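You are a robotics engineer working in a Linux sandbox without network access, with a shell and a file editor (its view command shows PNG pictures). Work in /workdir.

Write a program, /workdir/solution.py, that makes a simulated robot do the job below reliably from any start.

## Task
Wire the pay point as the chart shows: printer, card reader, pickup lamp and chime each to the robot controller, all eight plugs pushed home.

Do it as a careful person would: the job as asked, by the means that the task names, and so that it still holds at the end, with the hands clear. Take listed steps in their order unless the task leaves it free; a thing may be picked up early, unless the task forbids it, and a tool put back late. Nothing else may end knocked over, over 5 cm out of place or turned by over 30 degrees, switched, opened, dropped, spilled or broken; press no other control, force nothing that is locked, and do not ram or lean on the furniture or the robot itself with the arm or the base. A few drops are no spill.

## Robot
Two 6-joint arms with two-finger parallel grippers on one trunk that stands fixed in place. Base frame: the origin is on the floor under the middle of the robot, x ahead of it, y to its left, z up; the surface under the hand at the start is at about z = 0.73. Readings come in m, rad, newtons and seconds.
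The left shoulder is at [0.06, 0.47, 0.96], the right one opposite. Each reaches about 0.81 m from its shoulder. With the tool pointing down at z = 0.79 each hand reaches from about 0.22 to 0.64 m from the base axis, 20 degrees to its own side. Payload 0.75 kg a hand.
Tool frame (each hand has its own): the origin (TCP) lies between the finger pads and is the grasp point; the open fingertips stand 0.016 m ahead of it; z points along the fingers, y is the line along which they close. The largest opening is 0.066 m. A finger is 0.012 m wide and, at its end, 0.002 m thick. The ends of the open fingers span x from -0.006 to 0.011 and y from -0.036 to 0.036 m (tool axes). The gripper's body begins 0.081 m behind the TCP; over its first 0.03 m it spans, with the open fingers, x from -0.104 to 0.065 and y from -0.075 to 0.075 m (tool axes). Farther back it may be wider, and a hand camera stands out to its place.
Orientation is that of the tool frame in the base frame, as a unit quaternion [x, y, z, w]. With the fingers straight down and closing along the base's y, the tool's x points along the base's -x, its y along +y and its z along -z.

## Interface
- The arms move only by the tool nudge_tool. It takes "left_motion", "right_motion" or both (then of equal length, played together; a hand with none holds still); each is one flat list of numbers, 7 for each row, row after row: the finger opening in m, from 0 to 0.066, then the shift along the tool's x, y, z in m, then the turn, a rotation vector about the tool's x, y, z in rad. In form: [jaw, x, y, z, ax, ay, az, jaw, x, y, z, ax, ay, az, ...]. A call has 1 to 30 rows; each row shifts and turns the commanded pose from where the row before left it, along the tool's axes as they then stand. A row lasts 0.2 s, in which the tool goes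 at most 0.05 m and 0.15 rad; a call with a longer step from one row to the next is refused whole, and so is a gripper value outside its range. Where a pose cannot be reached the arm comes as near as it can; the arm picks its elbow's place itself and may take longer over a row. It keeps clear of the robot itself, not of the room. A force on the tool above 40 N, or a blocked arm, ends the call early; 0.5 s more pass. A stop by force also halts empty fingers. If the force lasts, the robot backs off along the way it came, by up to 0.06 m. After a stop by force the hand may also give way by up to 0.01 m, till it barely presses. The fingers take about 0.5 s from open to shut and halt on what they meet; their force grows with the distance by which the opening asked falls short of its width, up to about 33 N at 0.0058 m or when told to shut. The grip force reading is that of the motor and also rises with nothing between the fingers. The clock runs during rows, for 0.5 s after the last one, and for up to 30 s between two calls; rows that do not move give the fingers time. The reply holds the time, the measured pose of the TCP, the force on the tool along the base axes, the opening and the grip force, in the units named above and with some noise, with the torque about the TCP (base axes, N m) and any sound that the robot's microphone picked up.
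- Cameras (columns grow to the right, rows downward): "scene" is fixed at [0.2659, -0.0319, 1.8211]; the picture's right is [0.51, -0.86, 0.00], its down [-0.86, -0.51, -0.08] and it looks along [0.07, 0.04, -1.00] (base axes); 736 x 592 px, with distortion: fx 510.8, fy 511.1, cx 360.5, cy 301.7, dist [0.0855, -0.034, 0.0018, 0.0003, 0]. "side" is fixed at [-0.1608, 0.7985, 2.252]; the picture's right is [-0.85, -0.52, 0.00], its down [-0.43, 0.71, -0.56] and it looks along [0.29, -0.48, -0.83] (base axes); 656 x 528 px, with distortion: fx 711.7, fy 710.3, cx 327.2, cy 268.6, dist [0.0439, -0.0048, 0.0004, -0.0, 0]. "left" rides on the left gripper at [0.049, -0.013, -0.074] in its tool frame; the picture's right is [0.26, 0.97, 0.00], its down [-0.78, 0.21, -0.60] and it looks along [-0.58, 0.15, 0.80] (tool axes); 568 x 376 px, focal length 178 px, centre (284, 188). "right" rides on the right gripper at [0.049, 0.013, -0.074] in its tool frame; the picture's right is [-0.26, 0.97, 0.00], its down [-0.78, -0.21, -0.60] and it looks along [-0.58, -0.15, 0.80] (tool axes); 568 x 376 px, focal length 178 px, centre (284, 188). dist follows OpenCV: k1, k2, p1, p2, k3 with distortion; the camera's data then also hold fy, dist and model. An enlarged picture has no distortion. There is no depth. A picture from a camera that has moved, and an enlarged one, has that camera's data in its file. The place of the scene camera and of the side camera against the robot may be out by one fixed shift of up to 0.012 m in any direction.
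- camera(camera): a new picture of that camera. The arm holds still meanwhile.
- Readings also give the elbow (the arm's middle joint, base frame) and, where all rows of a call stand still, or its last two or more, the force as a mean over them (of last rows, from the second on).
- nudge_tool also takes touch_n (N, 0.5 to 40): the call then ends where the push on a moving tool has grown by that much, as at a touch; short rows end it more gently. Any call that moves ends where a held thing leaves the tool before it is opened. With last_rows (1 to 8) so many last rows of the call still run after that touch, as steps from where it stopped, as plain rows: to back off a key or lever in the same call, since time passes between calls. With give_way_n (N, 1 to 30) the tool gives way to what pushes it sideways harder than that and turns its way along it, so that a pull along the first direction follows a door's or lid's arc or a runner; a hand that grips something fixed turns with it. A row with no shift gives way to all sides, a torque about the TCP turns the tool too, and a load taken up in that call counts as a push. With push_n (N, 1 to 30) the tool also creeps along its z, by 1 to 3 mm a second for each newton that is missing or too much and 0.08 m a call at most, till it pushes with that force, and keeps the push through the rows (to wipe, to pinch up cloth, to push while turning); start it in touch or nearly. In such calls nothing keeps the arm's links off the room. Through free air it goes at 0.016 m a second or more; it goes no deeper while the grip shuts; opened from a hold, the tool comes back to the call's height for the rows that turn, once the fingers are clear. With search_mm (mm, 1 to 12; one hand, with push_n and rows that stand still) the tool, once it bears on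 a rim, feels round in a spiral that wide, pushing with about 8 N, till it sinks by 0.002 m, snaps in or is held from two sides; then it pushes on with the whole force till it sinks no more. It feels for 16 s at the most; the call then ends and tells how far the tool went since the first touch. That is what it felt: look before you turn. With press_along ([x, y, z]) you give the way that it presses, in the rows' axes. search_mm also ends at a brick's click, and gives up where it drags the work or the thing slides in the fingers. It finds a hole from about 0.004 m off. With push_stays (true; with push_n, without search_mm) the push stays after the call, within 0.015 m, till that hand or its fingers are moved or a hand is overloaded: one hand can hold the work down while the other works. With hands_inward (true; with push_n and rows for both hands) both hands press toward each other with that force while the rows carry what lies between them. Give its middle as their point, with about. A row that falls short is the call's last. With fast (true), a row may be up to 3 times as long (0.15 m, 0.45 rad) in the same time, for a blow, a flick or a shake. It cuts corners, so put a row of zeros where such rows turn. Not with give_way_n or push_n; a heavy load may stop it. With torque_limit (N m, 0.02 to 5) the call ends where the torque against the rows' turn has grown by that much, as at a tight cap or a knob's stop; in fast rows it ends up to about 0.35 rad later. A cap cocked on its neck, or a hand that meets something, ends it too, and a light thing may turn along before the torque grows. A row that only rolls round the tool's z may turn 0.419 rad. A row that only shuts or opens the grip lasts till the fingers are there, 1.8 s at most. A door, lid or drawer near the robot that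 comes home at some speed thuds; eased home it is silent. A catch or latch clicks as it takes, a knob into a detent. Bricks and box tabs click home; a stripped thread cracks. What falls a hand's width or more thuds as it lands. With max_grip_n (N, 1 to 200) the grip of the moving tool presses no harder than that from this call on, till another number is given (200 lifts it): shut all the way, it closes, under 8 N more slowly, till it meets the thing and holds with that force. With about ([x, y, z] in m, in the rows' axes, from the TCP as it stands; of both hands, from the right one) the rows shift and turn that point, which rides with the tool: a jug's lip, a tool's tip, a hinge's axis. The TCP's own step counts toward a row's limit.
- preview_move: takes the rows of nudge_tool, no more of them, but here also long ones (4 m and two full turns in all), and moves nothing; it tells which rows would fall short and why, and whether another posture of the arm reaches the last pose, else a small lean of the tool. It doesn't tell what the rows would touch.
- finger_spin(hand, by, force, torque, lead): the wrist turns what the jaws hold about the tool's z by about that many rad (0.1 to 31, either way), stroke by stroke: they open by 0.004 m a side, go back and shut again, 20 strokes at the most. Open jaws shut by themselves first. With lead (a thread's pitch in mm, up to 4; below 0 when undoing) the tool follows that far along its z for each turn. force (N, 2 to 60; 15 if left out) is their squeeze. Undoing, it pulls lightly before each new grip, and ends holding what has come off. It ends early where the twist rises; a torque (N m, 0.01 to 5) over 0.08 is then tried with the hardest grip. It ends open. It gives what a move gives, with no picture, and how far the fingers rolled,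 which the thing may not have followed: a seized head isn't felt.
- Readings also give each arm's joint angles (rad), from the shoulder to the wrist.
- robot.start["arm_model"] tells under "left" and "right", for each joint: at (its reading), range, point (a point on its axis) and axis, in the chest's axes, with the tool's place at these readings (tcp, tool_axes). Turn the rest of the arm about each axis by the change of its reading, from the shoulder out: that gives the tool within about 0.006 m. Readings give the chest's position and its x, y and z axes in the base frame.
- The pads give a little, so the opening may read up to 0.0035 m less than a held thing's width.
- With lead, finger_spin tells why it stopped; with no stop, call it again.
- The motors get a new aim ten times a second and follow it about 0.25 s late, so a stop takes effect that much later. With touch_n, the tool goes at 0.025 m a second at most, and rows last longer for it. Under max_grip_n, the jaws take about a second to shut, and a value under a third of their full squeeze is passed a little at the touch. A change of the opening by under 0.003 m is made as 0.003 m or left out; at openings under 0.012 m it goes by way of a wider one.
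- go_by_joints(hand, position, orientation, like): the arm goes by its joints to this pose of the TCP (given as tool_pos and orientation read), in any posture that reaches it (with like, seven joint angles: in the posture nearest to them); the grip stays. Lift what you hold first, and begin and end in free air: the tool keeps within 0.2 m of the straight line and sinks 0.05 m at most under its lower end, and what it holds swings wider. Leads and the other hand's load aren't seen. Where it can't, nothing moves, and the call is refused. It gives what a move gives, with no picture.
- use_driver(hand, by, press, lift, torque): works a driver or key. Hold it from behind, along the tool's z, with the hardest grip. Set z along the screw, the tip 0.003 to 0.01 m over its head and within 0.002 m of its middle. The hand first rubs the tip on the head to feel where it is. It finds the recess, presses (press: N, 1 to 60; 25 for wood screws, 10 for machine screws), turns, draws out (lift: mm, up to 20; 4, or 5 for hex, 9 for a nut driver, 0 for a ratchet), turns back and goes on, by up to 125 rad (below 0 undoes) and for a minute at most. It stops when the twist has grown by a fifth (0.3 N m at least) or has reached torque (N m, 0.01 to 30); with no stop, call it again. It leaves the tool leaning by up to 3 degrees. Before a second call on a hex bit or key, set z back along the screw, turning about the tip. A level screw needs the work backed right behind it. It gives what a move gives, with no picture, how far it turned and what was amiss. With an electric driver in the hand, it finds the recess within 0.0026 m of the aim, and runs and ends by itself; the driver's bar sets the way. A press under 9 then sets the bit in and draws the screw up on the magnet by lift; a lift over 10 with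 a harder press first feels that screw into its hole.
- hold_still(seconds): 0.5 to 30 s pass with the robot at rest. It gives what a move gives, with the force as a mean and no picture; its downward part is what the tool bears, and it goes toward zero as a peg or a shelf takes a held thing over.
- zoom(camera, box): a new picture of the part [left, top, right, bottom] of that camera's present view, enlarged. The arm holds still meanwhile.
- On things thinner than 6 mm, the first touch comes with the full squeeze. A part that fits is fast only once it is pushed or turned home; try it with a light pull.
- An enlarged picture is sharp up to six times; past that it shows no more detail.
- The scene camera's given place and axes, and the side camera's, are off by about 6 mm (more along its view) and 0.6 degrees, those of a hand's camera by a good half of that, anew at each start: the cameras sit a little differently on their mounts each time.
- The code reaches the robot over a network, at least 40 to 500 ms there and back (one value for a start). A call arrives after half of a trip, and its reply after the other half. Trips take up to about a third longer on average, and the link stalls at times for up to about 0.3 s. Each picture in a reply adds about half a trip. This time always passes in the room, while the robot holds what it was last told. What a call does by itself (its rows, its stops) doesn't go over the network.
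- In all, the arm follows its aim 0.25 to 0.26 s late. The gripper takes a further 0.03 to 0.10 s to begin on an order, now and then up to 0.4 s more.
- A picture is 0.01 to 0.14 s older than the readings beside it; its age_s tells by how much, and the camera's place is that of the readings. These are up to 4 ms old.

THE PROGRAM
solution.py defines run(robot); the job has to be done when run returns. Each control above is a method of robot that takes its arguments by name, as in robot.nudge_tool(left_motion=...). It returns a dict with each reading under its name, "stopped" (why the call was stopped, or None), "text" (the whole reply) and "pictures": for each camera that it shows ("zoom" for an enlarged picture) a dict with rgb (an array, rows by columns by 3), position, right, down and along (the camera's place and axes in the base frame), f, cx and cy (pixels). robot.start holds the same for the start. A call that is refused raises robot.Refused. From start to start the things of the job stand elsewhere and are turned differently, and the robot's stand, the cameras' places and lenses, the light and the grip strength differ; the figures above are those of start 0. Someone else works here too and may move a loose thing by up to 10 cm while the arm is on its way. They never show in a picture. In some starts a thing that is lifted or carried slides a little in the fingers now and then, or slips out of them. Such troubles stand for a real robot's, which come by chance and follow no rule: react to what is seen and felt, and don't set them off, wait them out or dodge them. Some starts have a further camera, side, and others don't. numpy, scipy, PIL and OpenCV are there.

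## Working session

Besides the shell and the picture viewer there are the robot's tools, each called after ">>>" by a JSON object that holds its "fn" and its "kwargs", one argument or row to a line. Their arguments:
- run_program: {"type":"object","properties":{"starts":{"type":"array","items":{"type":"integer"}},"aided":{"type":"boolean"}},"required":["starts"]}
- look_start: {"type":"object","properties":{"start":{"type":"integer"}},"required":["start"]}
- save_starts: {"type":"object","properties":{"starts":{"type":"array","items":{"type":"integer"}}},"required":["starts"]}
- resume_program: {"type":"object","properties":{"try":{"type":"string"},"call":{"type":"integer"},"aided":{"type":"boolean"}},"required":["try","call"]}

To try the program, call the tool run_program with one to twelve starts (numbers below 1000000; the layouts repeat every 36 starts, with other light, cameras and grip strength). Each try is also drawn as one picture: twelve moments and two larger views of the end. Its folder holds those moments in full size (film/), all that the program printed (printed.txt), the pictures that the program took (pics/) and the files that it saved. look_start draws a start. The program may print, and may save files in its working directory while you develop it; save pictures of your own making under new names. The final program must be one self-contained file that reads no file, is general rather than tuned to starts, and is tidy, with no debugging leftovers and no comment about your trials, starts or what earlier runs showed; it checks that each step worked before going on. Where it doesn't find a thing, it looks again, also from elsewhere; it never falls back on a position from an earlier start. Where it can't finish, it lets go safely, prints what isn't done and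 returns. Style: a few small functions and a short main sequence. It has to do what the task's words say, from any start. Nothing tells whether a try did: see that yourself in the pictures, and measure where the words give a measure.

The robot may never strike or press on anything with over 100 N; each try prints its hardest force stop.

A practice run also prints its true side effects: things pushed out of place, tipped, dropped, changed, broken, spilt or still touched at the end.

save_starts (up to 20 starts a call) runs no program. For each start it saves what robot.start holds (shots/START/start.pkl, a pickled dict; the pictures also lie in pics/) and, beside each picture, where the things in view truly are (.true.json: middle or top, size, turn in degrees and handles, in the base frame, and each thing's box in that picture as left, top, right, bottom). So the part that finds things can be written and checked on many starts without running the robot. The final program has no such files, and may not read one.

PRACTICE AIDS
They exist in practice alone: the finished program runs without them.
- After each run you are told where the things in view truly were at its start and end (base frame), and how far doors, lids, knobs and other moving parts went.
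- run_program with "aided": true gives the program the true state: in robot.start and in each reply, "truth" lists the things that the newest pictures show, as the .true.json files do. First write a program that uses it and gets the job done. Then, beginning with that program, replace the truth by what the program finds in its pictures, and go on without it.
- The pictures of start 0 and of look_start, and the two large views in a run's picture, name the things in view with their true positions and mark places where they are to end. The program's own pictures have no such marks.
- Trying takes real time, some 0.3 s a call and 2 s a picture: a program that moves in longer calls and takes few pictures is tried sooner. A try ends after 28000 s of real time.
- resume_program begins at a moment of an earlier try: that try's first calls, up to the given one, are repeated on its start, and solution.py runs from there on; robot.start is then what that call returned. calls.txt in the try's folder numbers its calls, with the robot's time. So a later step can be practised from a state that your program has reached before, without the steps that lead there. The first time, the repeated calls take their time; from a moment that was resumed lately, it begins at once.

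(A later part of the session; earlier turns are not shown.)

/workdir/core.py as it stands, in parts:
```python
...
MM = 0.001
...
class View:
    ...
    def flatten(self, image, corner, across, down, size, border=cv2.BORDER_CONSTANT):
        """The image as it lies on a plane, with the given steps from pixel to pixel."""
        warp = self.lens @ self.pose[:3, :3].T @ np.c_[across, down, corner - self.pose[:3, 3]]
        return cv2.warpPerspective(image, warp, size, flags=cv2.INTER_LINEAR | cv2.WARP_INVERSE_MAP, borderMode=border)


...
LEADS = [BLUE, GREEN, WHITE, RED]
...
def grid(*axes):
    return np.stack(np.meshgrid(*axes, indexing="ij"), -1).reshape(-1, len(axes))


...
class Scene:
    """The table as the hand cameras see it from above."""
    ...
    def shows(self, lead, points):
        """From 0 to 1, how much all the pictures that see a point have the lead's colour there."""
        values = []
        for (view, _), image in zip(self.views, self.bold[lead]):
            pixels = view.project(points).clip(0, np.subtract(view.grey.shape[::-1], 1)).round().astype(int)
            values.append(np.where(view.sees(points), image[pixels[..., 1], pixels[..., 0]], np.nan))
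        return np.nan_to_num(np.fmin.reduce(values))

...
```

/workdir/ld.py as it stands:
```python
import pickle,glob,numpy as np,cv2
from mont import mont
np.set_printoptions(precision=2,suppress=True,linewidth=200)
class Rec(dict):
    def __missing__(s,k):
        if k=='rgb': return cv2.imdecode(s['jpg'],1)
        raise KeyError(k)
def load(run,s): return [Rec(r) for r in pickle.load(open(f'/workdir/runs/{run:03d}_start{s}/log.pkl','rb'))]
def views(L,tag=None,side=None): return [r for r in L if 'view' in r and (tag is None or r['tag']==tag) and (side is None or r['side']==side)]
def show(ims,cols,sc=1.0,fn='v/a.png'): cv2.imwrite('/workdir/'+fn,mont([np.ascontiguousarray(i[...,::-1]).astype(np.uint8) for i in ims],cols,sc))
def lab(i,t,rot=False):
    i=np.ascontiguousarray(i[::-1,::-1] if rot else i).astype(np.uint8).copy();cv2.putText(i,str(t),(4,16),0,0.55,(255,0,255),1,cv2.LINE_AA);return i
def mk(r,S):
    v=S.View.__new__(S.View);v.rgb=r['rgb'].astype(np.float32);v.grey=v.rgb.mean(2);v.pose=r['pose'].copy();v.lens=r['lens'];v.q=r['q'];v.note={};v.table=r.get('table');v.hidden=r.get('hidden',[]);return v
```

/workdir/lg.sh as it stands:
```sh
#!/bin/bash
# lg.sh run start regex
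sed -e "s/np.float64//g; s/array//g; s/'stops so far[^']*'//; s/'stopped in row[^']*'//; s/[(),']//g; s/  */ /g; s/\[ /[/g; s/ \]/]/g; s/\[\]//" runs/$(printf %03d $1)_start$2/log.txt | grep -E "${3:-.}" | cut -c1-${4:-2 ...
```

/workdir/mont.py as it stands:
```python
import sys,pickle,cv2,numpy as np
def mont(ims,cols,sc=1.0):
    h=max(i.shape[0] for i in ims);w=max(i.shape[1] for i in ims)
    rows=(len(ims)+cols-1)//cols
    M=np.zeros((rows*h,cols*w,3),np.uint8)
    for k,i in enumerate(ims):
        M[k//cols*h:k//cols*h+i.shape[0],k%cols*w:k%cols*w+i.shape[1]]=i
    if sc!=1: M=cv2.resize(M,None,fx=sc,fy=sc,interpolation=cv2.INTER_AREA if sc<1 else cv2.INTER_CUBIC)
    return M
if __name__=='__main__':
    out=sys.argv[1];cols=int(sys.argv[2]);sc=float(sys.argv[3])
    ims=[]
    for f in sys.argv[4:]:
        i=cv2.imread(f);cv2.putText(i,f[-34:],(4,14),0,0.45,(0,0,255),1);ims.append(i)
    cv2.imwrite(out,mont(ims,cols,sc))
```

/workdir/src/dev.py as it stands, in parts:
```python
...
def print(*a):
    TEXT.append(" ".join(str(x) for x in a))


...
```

View /workdir/v/b.png

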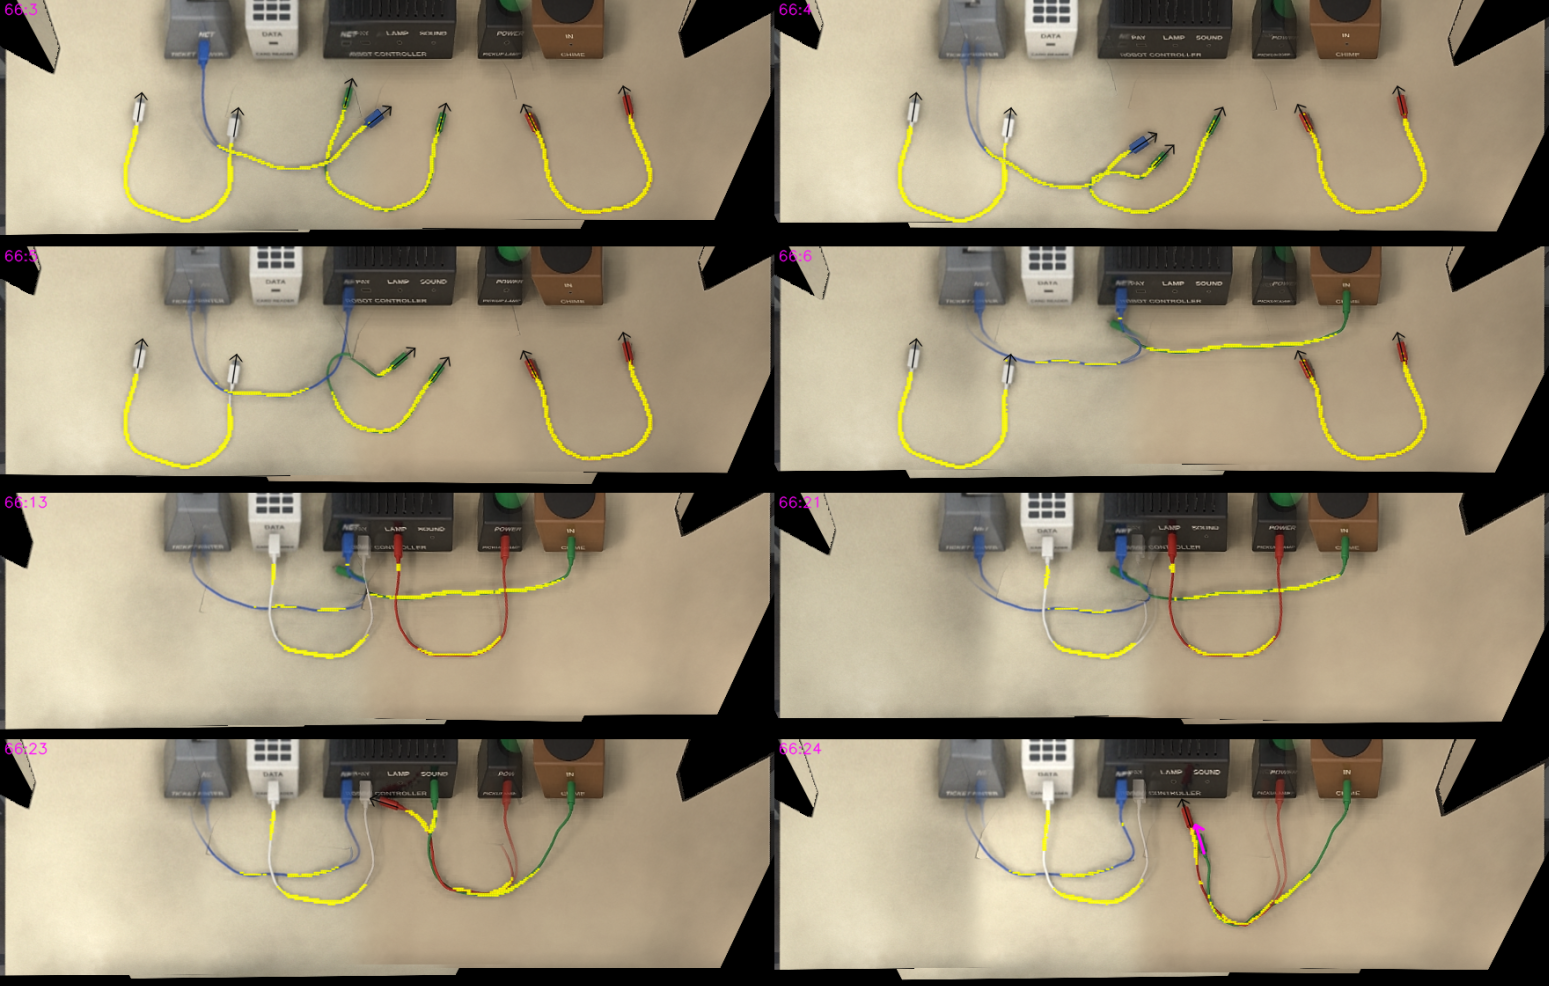

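View /workdir/v/a.png

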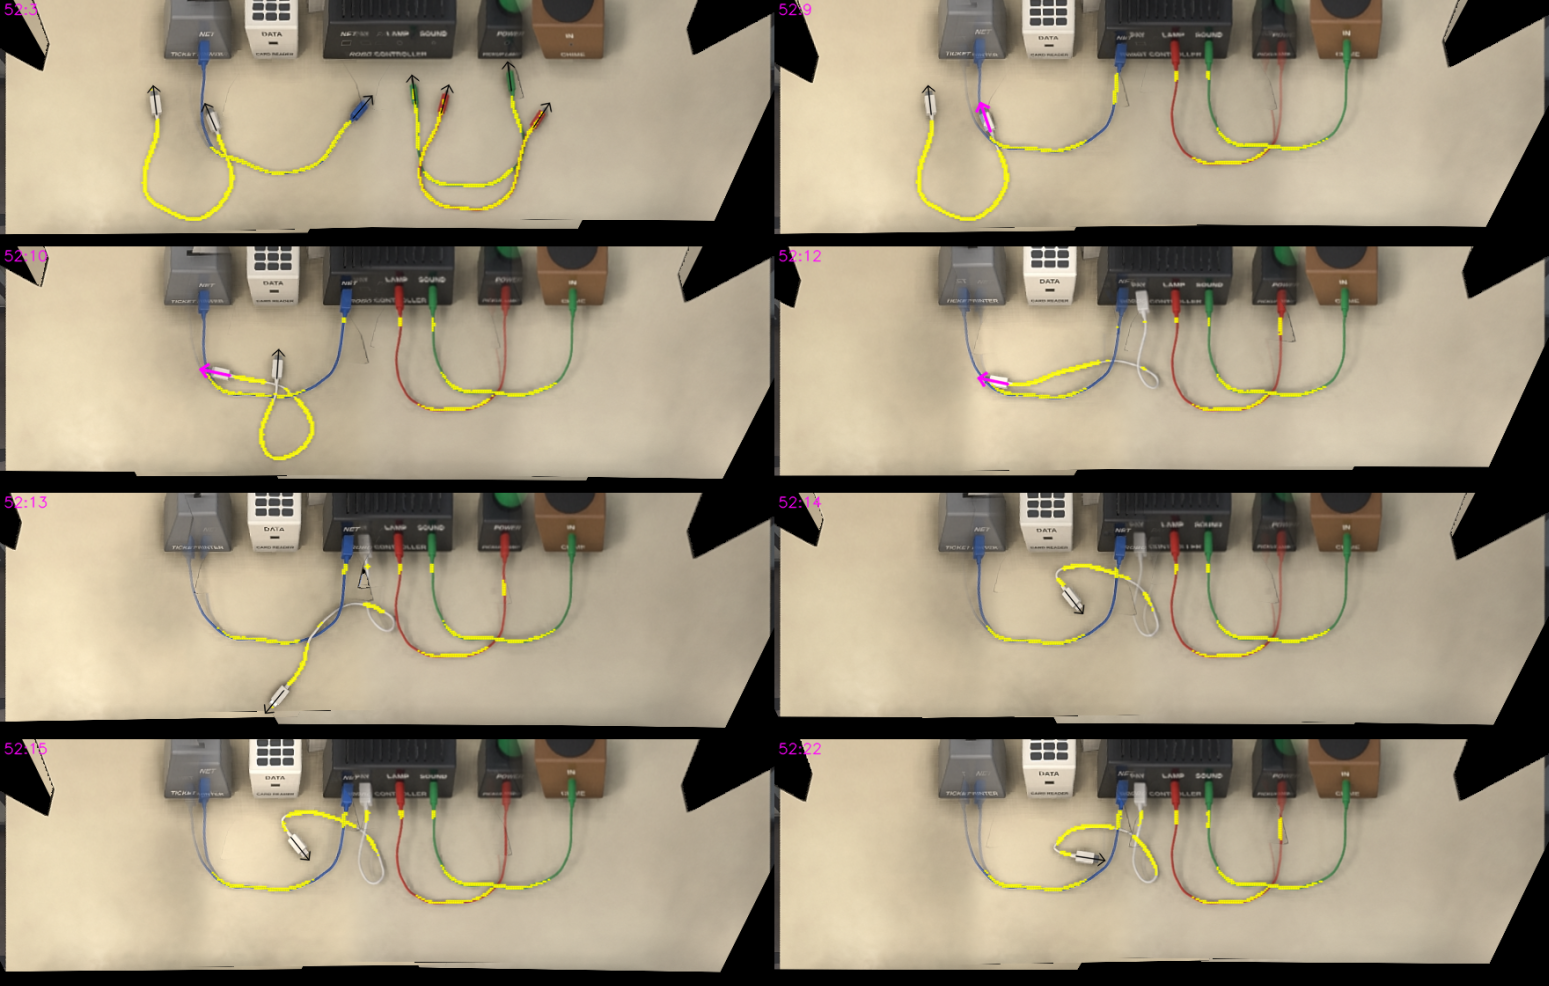

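```bash
cd /workdir && cat lay.py; python lay.py; python - <<'EOF'
import cv2
print(cv2.imread('/workdir/v/a.png').shape)
EOF
```

```text
import geo,cv2,numpy as np
from mont import mont
ims=[]
for s in range(36):
    p=geo.start(s)['pictures']['scene']
    o=geo.ortho(p,0.735,0.18,0.72,-0.68,0.6,0.0033)
    o=np.ascontiguousarray(o[...,::-1]);cv2.putText(o,str(s),(3,14),0,0.5,(255,0,255),1);ims.append(o)
cv2.imwrite('v/a.png',mont(ims,4,1))
(1476, 1552, 3)
```

View /workdir/v/a.png

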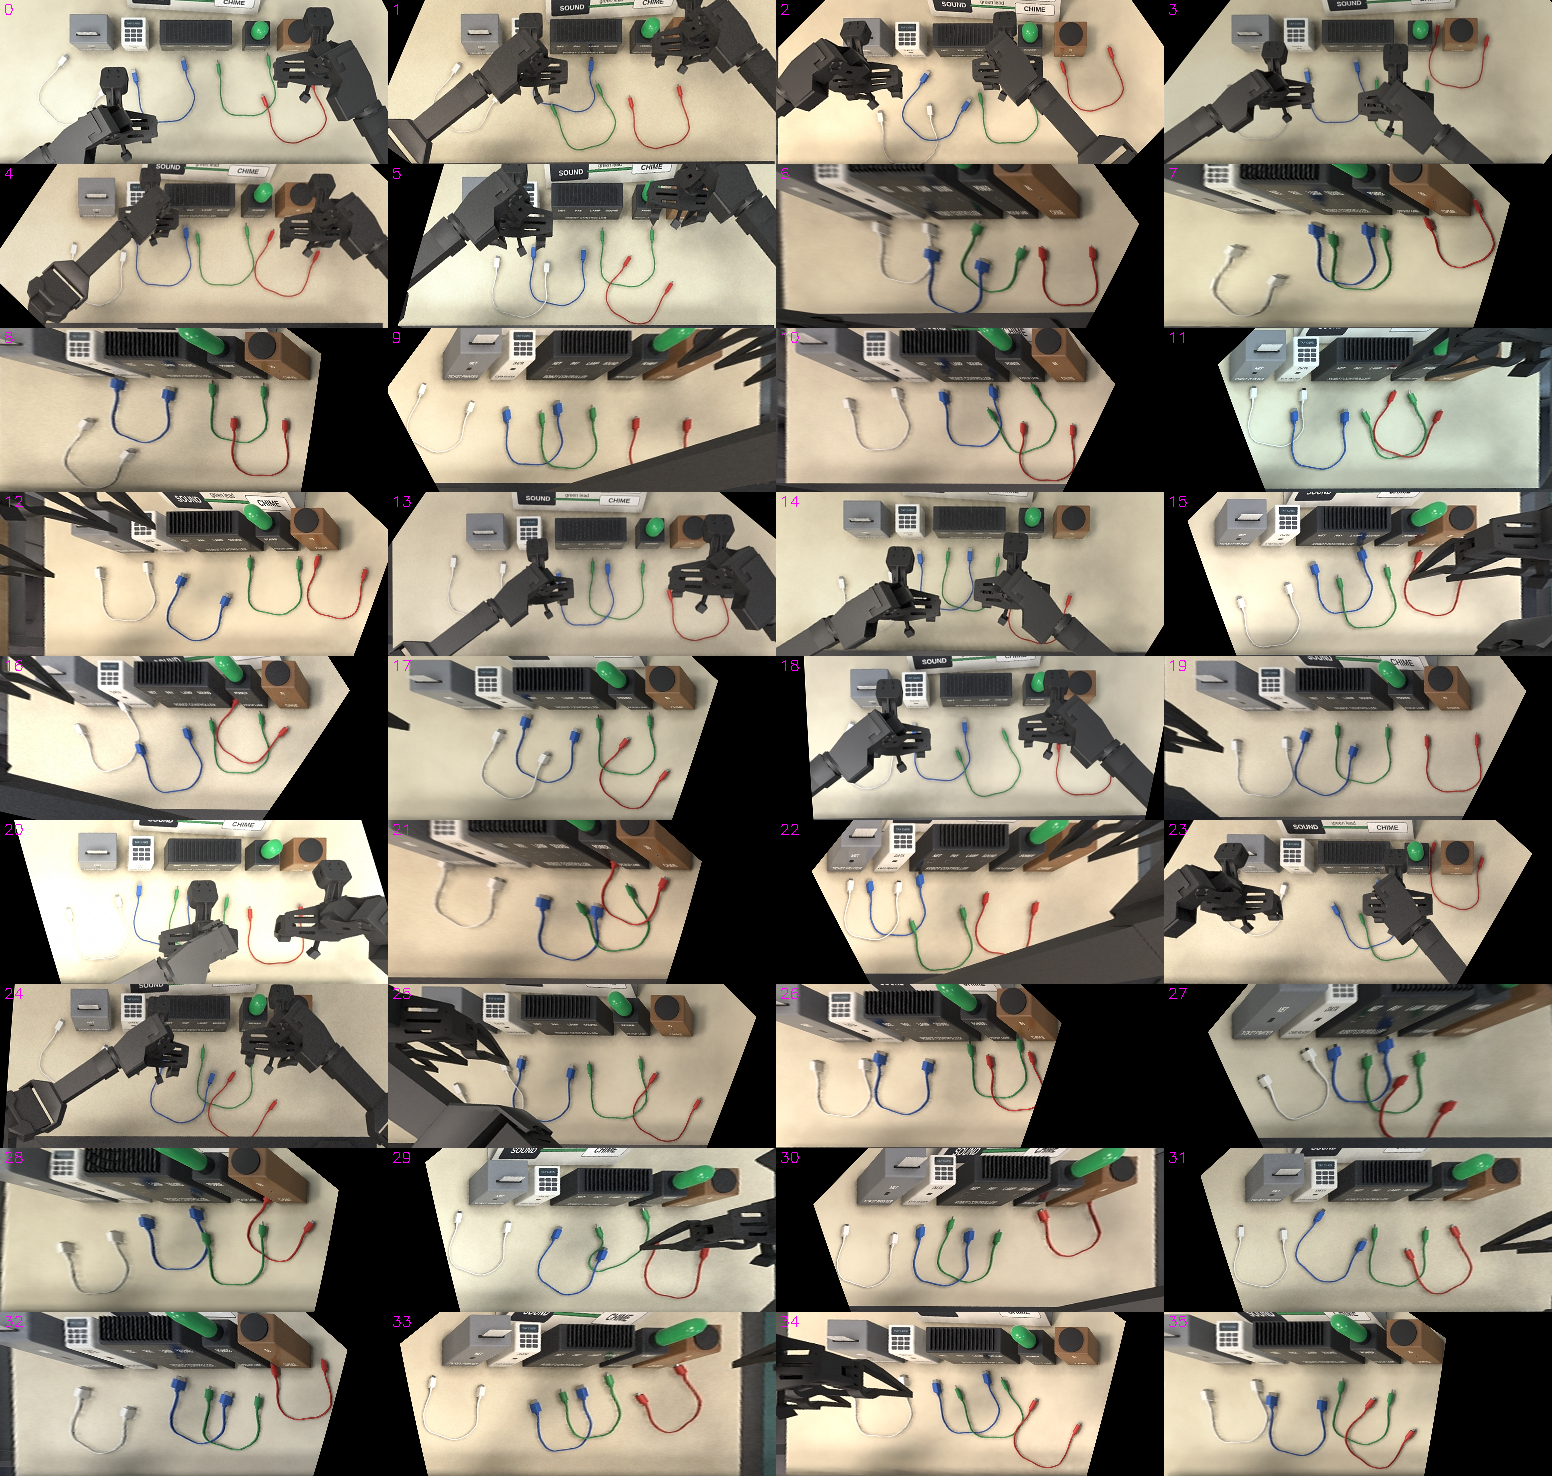

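```bash
cd /workdir && cat > t15.py <<'EOF'
# crops round the crossings in first surveys
from ld import *
import core as S,sys,glob,itertools
from core import *
ims=[]
for run,s in [(14,x) for x in (39,43,52,57,59,64,66,68,56,58,63,37)]+[(13,0),(13,5)]:
    L=load(run,s);R=views(L,'survey')[:4];V=[mk(r,S) for r in R];sc=Scene(V)
    pts=grid(np.arange(-330,0,2),np.arange(-600,600,2),[3])*MM
    M={l:(sc.shows(l,pts)>0.5).reshape(165,600).astype(np.uint8) for l in LEADS}
    for a,b in itertools.combinations(LEADS,2):
        both=cv2.dilate(M[a],np.ones((2,2)))&cv2.dilate(M[b],np.ones((2,2)))
        n,_,st,c=cv2.connectedComponentsWithStats(cv2.dilate(both,np.ones((7,7))))
        for i in range(1,n):
            p=np.array([-330+2*c[i][1],-600+2*c[i][0],3])*MM
            v=min(V,key=lambda v:abs(v.pose[1,3]-p[1]))
            im=v.flatten(v.rgb,p+[0.035,0.035,0],-Y*0.0005,-X*0.0005,(140,140))
            ims.append(lab(im.clip(0,255),'%d %s%s'%(s,a.colour[0],b.colour[0])))
show(ims,10,1)
EOF
python t15.py
```

```text
(no output)
```

View /workdir/v/a.png

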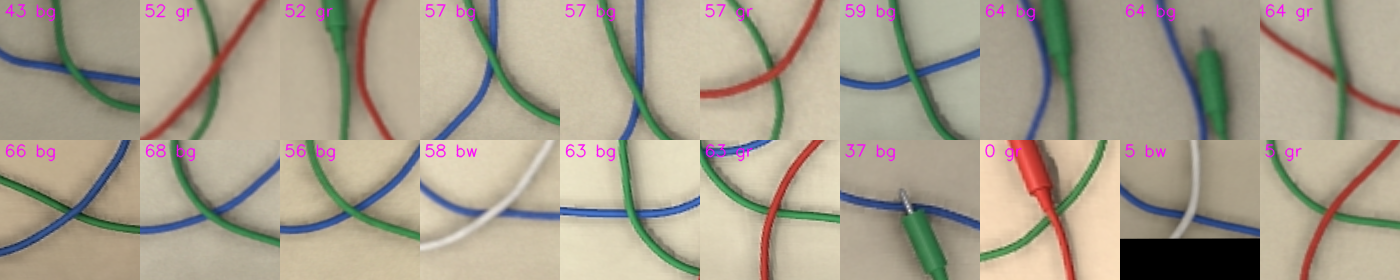

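```bash
cd /workdir && cat > sh.sh <<'EOF'
#!/bin/bash
# sh.sh run start : short story
./lg.sh $1 $2 '=====|SURVEY|Starting|force|pop|thud|left the|blocked|entered False' 170 | sed 's/ q \[.*//; s/Starting over with this step/!!/; s/===== //; s/controller //; s/SURVEY n[0-9]*/   /; s/ t[0-9]* / /; s/ rot .*//; s/[bgwr]: //g; s/ r:$//; s/right /R /; s/left /L /' | cut -c1-${3:-120}
EOF
chmod +x sh.sh; ./sh.sh 14 37; for s in 39 58 43 57 59 64 68 56; do echo "## $s"; ./sh.sh 14 $s | grep -E -B2 '!!|pop|thud|STOP' | head -8; done; grep -c "entered False" runs/014*/log.txt | tr '\n' ' '; grep -c "entered True" runs/014*/log.txt | cut -d: -f2 | tr '\n' ' '
```

```text
    b:-15 139 -2-25 -25 -2 g:-168 105 24C-101 -45 25 w:-33 409 -36-131 274 -38 r:-109 -313 13-146 -152 13
plug_in n27 L blue -15 139 -2 printer NET tilt 22
    b:-55 22 -56 g:-176 123 35-100 -44 24 w:-33 409 -34-131 274 -36C r:-109 -313 13-146 -152 12
plug_in n79 L blue -55 22 -56 NET tilt 32
!!: the blue plug has slid in the fingers.
    b:-91 60 -34 g:-101 -44 25-176 122 33C w:-33 408 -36-131 274 -37C r:-109 -313 13-146 -152 13
plug_in n125 R red -146 -152 13 LAMP tilt 22
    b:-91 61 -32 g:-100 -44 24-177 122 33C w:-33 409 -35-131 275 -35C r:-111 -316 -48
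plug_in n168 R green -100 -44 24 chime IN tilt 22
    b:-92 61 -36 g:-165 38 81 w:-32 410 -33-131 275 -36C r:-113 -312 -51C
plug_in n218 R green -165 38 81 SOUND tilt 22
    b:-93 62 -36 w:-32 409 -34-131 275 -36C r:-117 -310 -72C
relay n270 L white -32 409 -34 -130 191 0 tilt 10
    b:-93 62 -36 w:-129 177 -42-129 280 -25C r:-117 -310 -72C
relay n298 L white -129 177 -42 -165 26 0 tilt 10
    b:-93 61 -39 w:-165 9 -62-134 262 -8C r:-117 -310 -72C
plug_in n327 L blue -93 61 -39 NET tilt 32
    w:-164 7 -62-134 261 -10C r:-117 -310 -72C
relay n382 L white -164 7 -62 -130 56 0 tilt 10
    w:-133 261 -9C-123 40 -40 r:-117 -310 -72C
tug n411 L -189 270 170 [-0.04 0. 0.]
    w:-124 40 -40-166 265 -5 r:-117 -310 -72C
relay n434 L white -166 265 -5 -165 191 0 tilt 10
    w:-165 186 -5-120 48 -21 r:-117 -310 -72C
plug_in n462 L white -165 186 -5 reader DATA tilt 32
 entered False n486 tip [-0.47 -2.71 -2.05]
    w:-120 36 -43 r:-117 -310 -72C
tug n522 R -144 -86 100 [-0.04 0. 0.]
    w:-120 36 -44
relay n550 R white -120 36 -44 -130 26 0 tilt 10
    w:-131 16 -50
tug n583 L -165 57 140 [-0.04 0. 0.]
    w:-164 9 -54
tug n612 R -172 -50 90 [-0.04 0. 0.]
    w:-164 9 -54
relay n640 R white -164 9 -54 -130 26 0 tilt 10
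    w:-124 13 -43
tug n675 L -189 66 160 [-0.04 0. 0.]
    w:-154 8 -48
plug_in n702 R white -154 8 -48 PAY tilt 32
 entered False n726 tip [-0.04 2.69 -1.33]
   
tug n763 R -180 -31 -120 [-0.04 0. 0.]
 HEARD 775 nudge_tool [heard: pop]
    r:-42 -60 -21
plug_in n789 R red -42 -60 -21 lamp POWER tilt 38
    r:-118 -292 -64C
tug n873 R -141 -242 120 [-0.12 -0.06 0.]
 HEARD 883 nudge_tool [heard: pop]
 STOP 884 stopped in row 4 R hand: the force on the tool passed its limit at 41 N the readings are from after the
!!: the R hand was stopped: stopped in row 4 right hand: the force on the tool passed its limit at 41 N the readings are
    g:-84 -293 -25 r:-205 -324 -52
plug_in n907 R green -84 -293 -25 chime IN tilt 22
    r:-90 -359 -20
plug_in n956 R red -90 -359 -20 LAMP tilt 22
## 39
plug_in n458 R white -127 13 -18 PAY tilt 38
 entered False n487 tip [-0.74 7.09 0.1]
!!: the white plug has slid in the fingers.
## 58
    g:-111 96 84C
tug n370 L -114 40 -100 [-0.08 -0.06 0.]
 HEARD 382 nudge_tool [heard: pop]
--
    w:-169 -83 -58
plug_in n485 L white -169 -83 -58 PAY tilt 32
!!: the white plug does not show well in the fingers.
## 43
## 57
    w:-94 401 -21-42 246 -20
relay n537 L white -42 246 -20 -130 26 0 tilt 10
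 HEARD 555 nudge_tool [heard: pop]
## 59
## 64
## 68
## 56
runs/014_start37/log.txt:2 runs/014_start39/log.txt:3 runs/014_start43/log.txt:0 runs/014_start52/log.txt:1 runs/014_start56/log.txt:0 runs/014_start57/log.txt:2 runs/014_start58/log.txt:0 runs/014_start59/log.txt:0 runs/014_start63/log.txt:0 runs/014_start64/log.txt:0 runs/014_start66/log.txt:0 runs/014_start68/log.txt:1 10 8 8 8 8 9 9 8 8 8 10 8 
```

```bash
cd /workdir && ./sh.sh 14 57 | cut -c1-110; ./sh.sh 14 58 | cut -c1-110; python t10.py 14 57:11,57:12,57:13,58:2,58:7,58:8,58:9,37:11 > /dev/null
```

```text
    b:-127 -73 -9-102 95 -9 g:-118 -15 26-61 -170 22 w:18 397 -21-42 246 -20 r:-35 -287 -2535 -138 -24
tug n30 L -72 438 150 [-0.12 0. 0.]
    b:-102 95 -9-127 -73 -9 g:-118 -15 26-61 -170 21 w:-94 401 -21-42 246 -19 r:36 -138 -24-35 -287 -25
tug n54 R -76 -82 170 [-0.04 0. 0.]
    b:-102 95 -9-128 -74 -10C g:-119 -14 26-61 -170 22 w:-94 402 -20-42 247 -19 r:7 -123 -19-35 -288 -24
tug n77 R -57 -96 150 [-0.04 0. 0.]
    b:-102 95 -9-128 -74 -11 g:-118 -15 26-60 -170 22 w:-94 401 -21-39 244 -15 r:-35 -287 -24-31 -118 -21
relay n103 R blue -128 -74 -11 -130 78 0 tilt 22
    b:-103 96 -18C g:-68 -169 -21-99 -6 -17 w:-94 401 -22-42 246 -21 r:-87 -214 -62-20 72 1
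tug n132 L -279 24 150 [0. 0.06 0.]
    b:-105 96 -33 g:-109 2 -35-70 -169 -23C w:-94 401 -21-42 246 -20 r:-87 -209 -59-16 71 -1
tug n158 L -279 69 140 [0. 0.06 0.]
    b:-110 97 -52-113 76 -12C g:-82 -168 -37C-111 24 -40 w:-94 402 -20-42 247 -19 r:-89 -197 -55C-14 71 -2
plug_in n182 L blue -110 97 -52 printer NET tilt 22
    b:-111 74 -4C g:-84 -166 -38C-110 25 -39 w:-94 402 -20-42 246 -18 r:-89 -197 -52C-12 71 0
relay n232 L green -110 25 -39 -130 11 0 tilt 22
    b:-167 -15 -82C g:-123 -8 -36-108 -131 -37 w:-94 401 -21-39 243 -17 r:-84 85 7-90 -186 -40
plug_in n262 R green -123 -8 -36 SOUND tilt 22
    b:-64 -78 -86C g:-110 -129 -30 w:-94 401 -21-44 245 -21 r:-89 -185 -38-38 72 5
tug n317 L -100 46 100 [-0.08 0.06 0.]
    b:-70 21 -38C g:-136 -102 -55 w:-94 402 -21-42 246 -20 r:-89 -185 -38-124 153 33
plug_in n341 R red -89 -185 -38 lamp POWER tilt 22
    b:-63 24 -36C g:-135 -102 -53 w:-94 402 -20-42 246 -20 r:-133 145 60
plug_in n386 R green -135 -102 -53 chime IN tilt 22
    b:-127 -55 -85 w:-94 401 -22-42 246 -20 r:-139 101 57C
plug_in n437 L blue -127 -55 -85 NET tilt 32
    w:-43 246 -20-94 402 -21 r:-184 131 95
plug_in n490 R red -184 131 95 LAMP tilt 22
    w:-94 401 -21-42 246 -20
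relay n537 L white -42 246 -20 -130 26 0 tilt 10
 HEARD 555 nudge_tool [heard: pop]
    b:-124 92 -65 w:-159 -36 -33-108 368 60
plug_in n580 R white -159 -36 -33 PAY tilt 38
 entered False n606 tip [-0.62 3.37 -0.35]
 entered False n618 tip [-0.65 3.27 -0.34]
    b:-99 100 -72 w:-103 364 56
plug_in n652 L white -103 364 56 reader DATA tilt 32
    b:-87 104 -71
plug_in n702 L blue -87 104 -71 printer NET tilt 22
    b:-16 81 8-38 245 7 g:-166 107 17C-122 -59 14 w:-40 151 -1-34 306 -3 r:-106 -300 -10-77 -139 -10
plug_in n28 L blue -16 81 8 NET tilt 22
    b:-39 245 9 g:-123 -61 15-146 116 21 w:-34 305 -4-40 151 -1 r:-106 -301 -10-77 -138 -11
plug_in n79 L white -40 151 -1 PAY tilt 32
    b:-39 245 7 g:-122 -59 14-145 115 22C w:-36 304 33 r:-106 -301 -9-77 -140 -11
plug_in n128 R red -106 -301 -9 lamp POWER tilt 22
    b:-39 245 7 g:-122 -59 14-145 115 22C w:-36 304 33 r:-77 -138 -23
plug_in n171 L blue -39 245 7 printer NET tilt 22
    g:-122 -59 13-130 155 28 w:-60 295 37 r:-77 -138 -23
plug_in n221 L white -60 295 37 reader DATA tilt 32
    g:-119 155 24-121 -61 8 r:-77 -138 -22
plug_in n265 L red -77 -138 -22 LAMP tilt 38
    g:-120 155 23-121 -62 5
plug_in n316 R green -121 -62 5 chime IN tilt 22
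    g:-111 96 84C
tug n370 L -114 40 -100 [-0.08 -0.06 0.]
 HEARD 382 nudge_tool [heard: pop]
    g:-187 32 83 w:-176 -159 -79C
plug_in n407 R green -187 32 83 SOUND tilt 38
    w:-139 -150 -75C
tug n460 L -159 -86 120 [-0.04 0.06 0.]
    w:-169 -83 -58
plug_in n485 L white -169 -83 -58 PAY tilt 32
!!: the white plug does not show well in the fingers.
    w:-142 50 -31
relay n513 L white -142 50 -31 -130 26 0 tilt 10
    w:-130 21 -3
plug_in n541 L white -130 21 -3 PAY tilt 32
```

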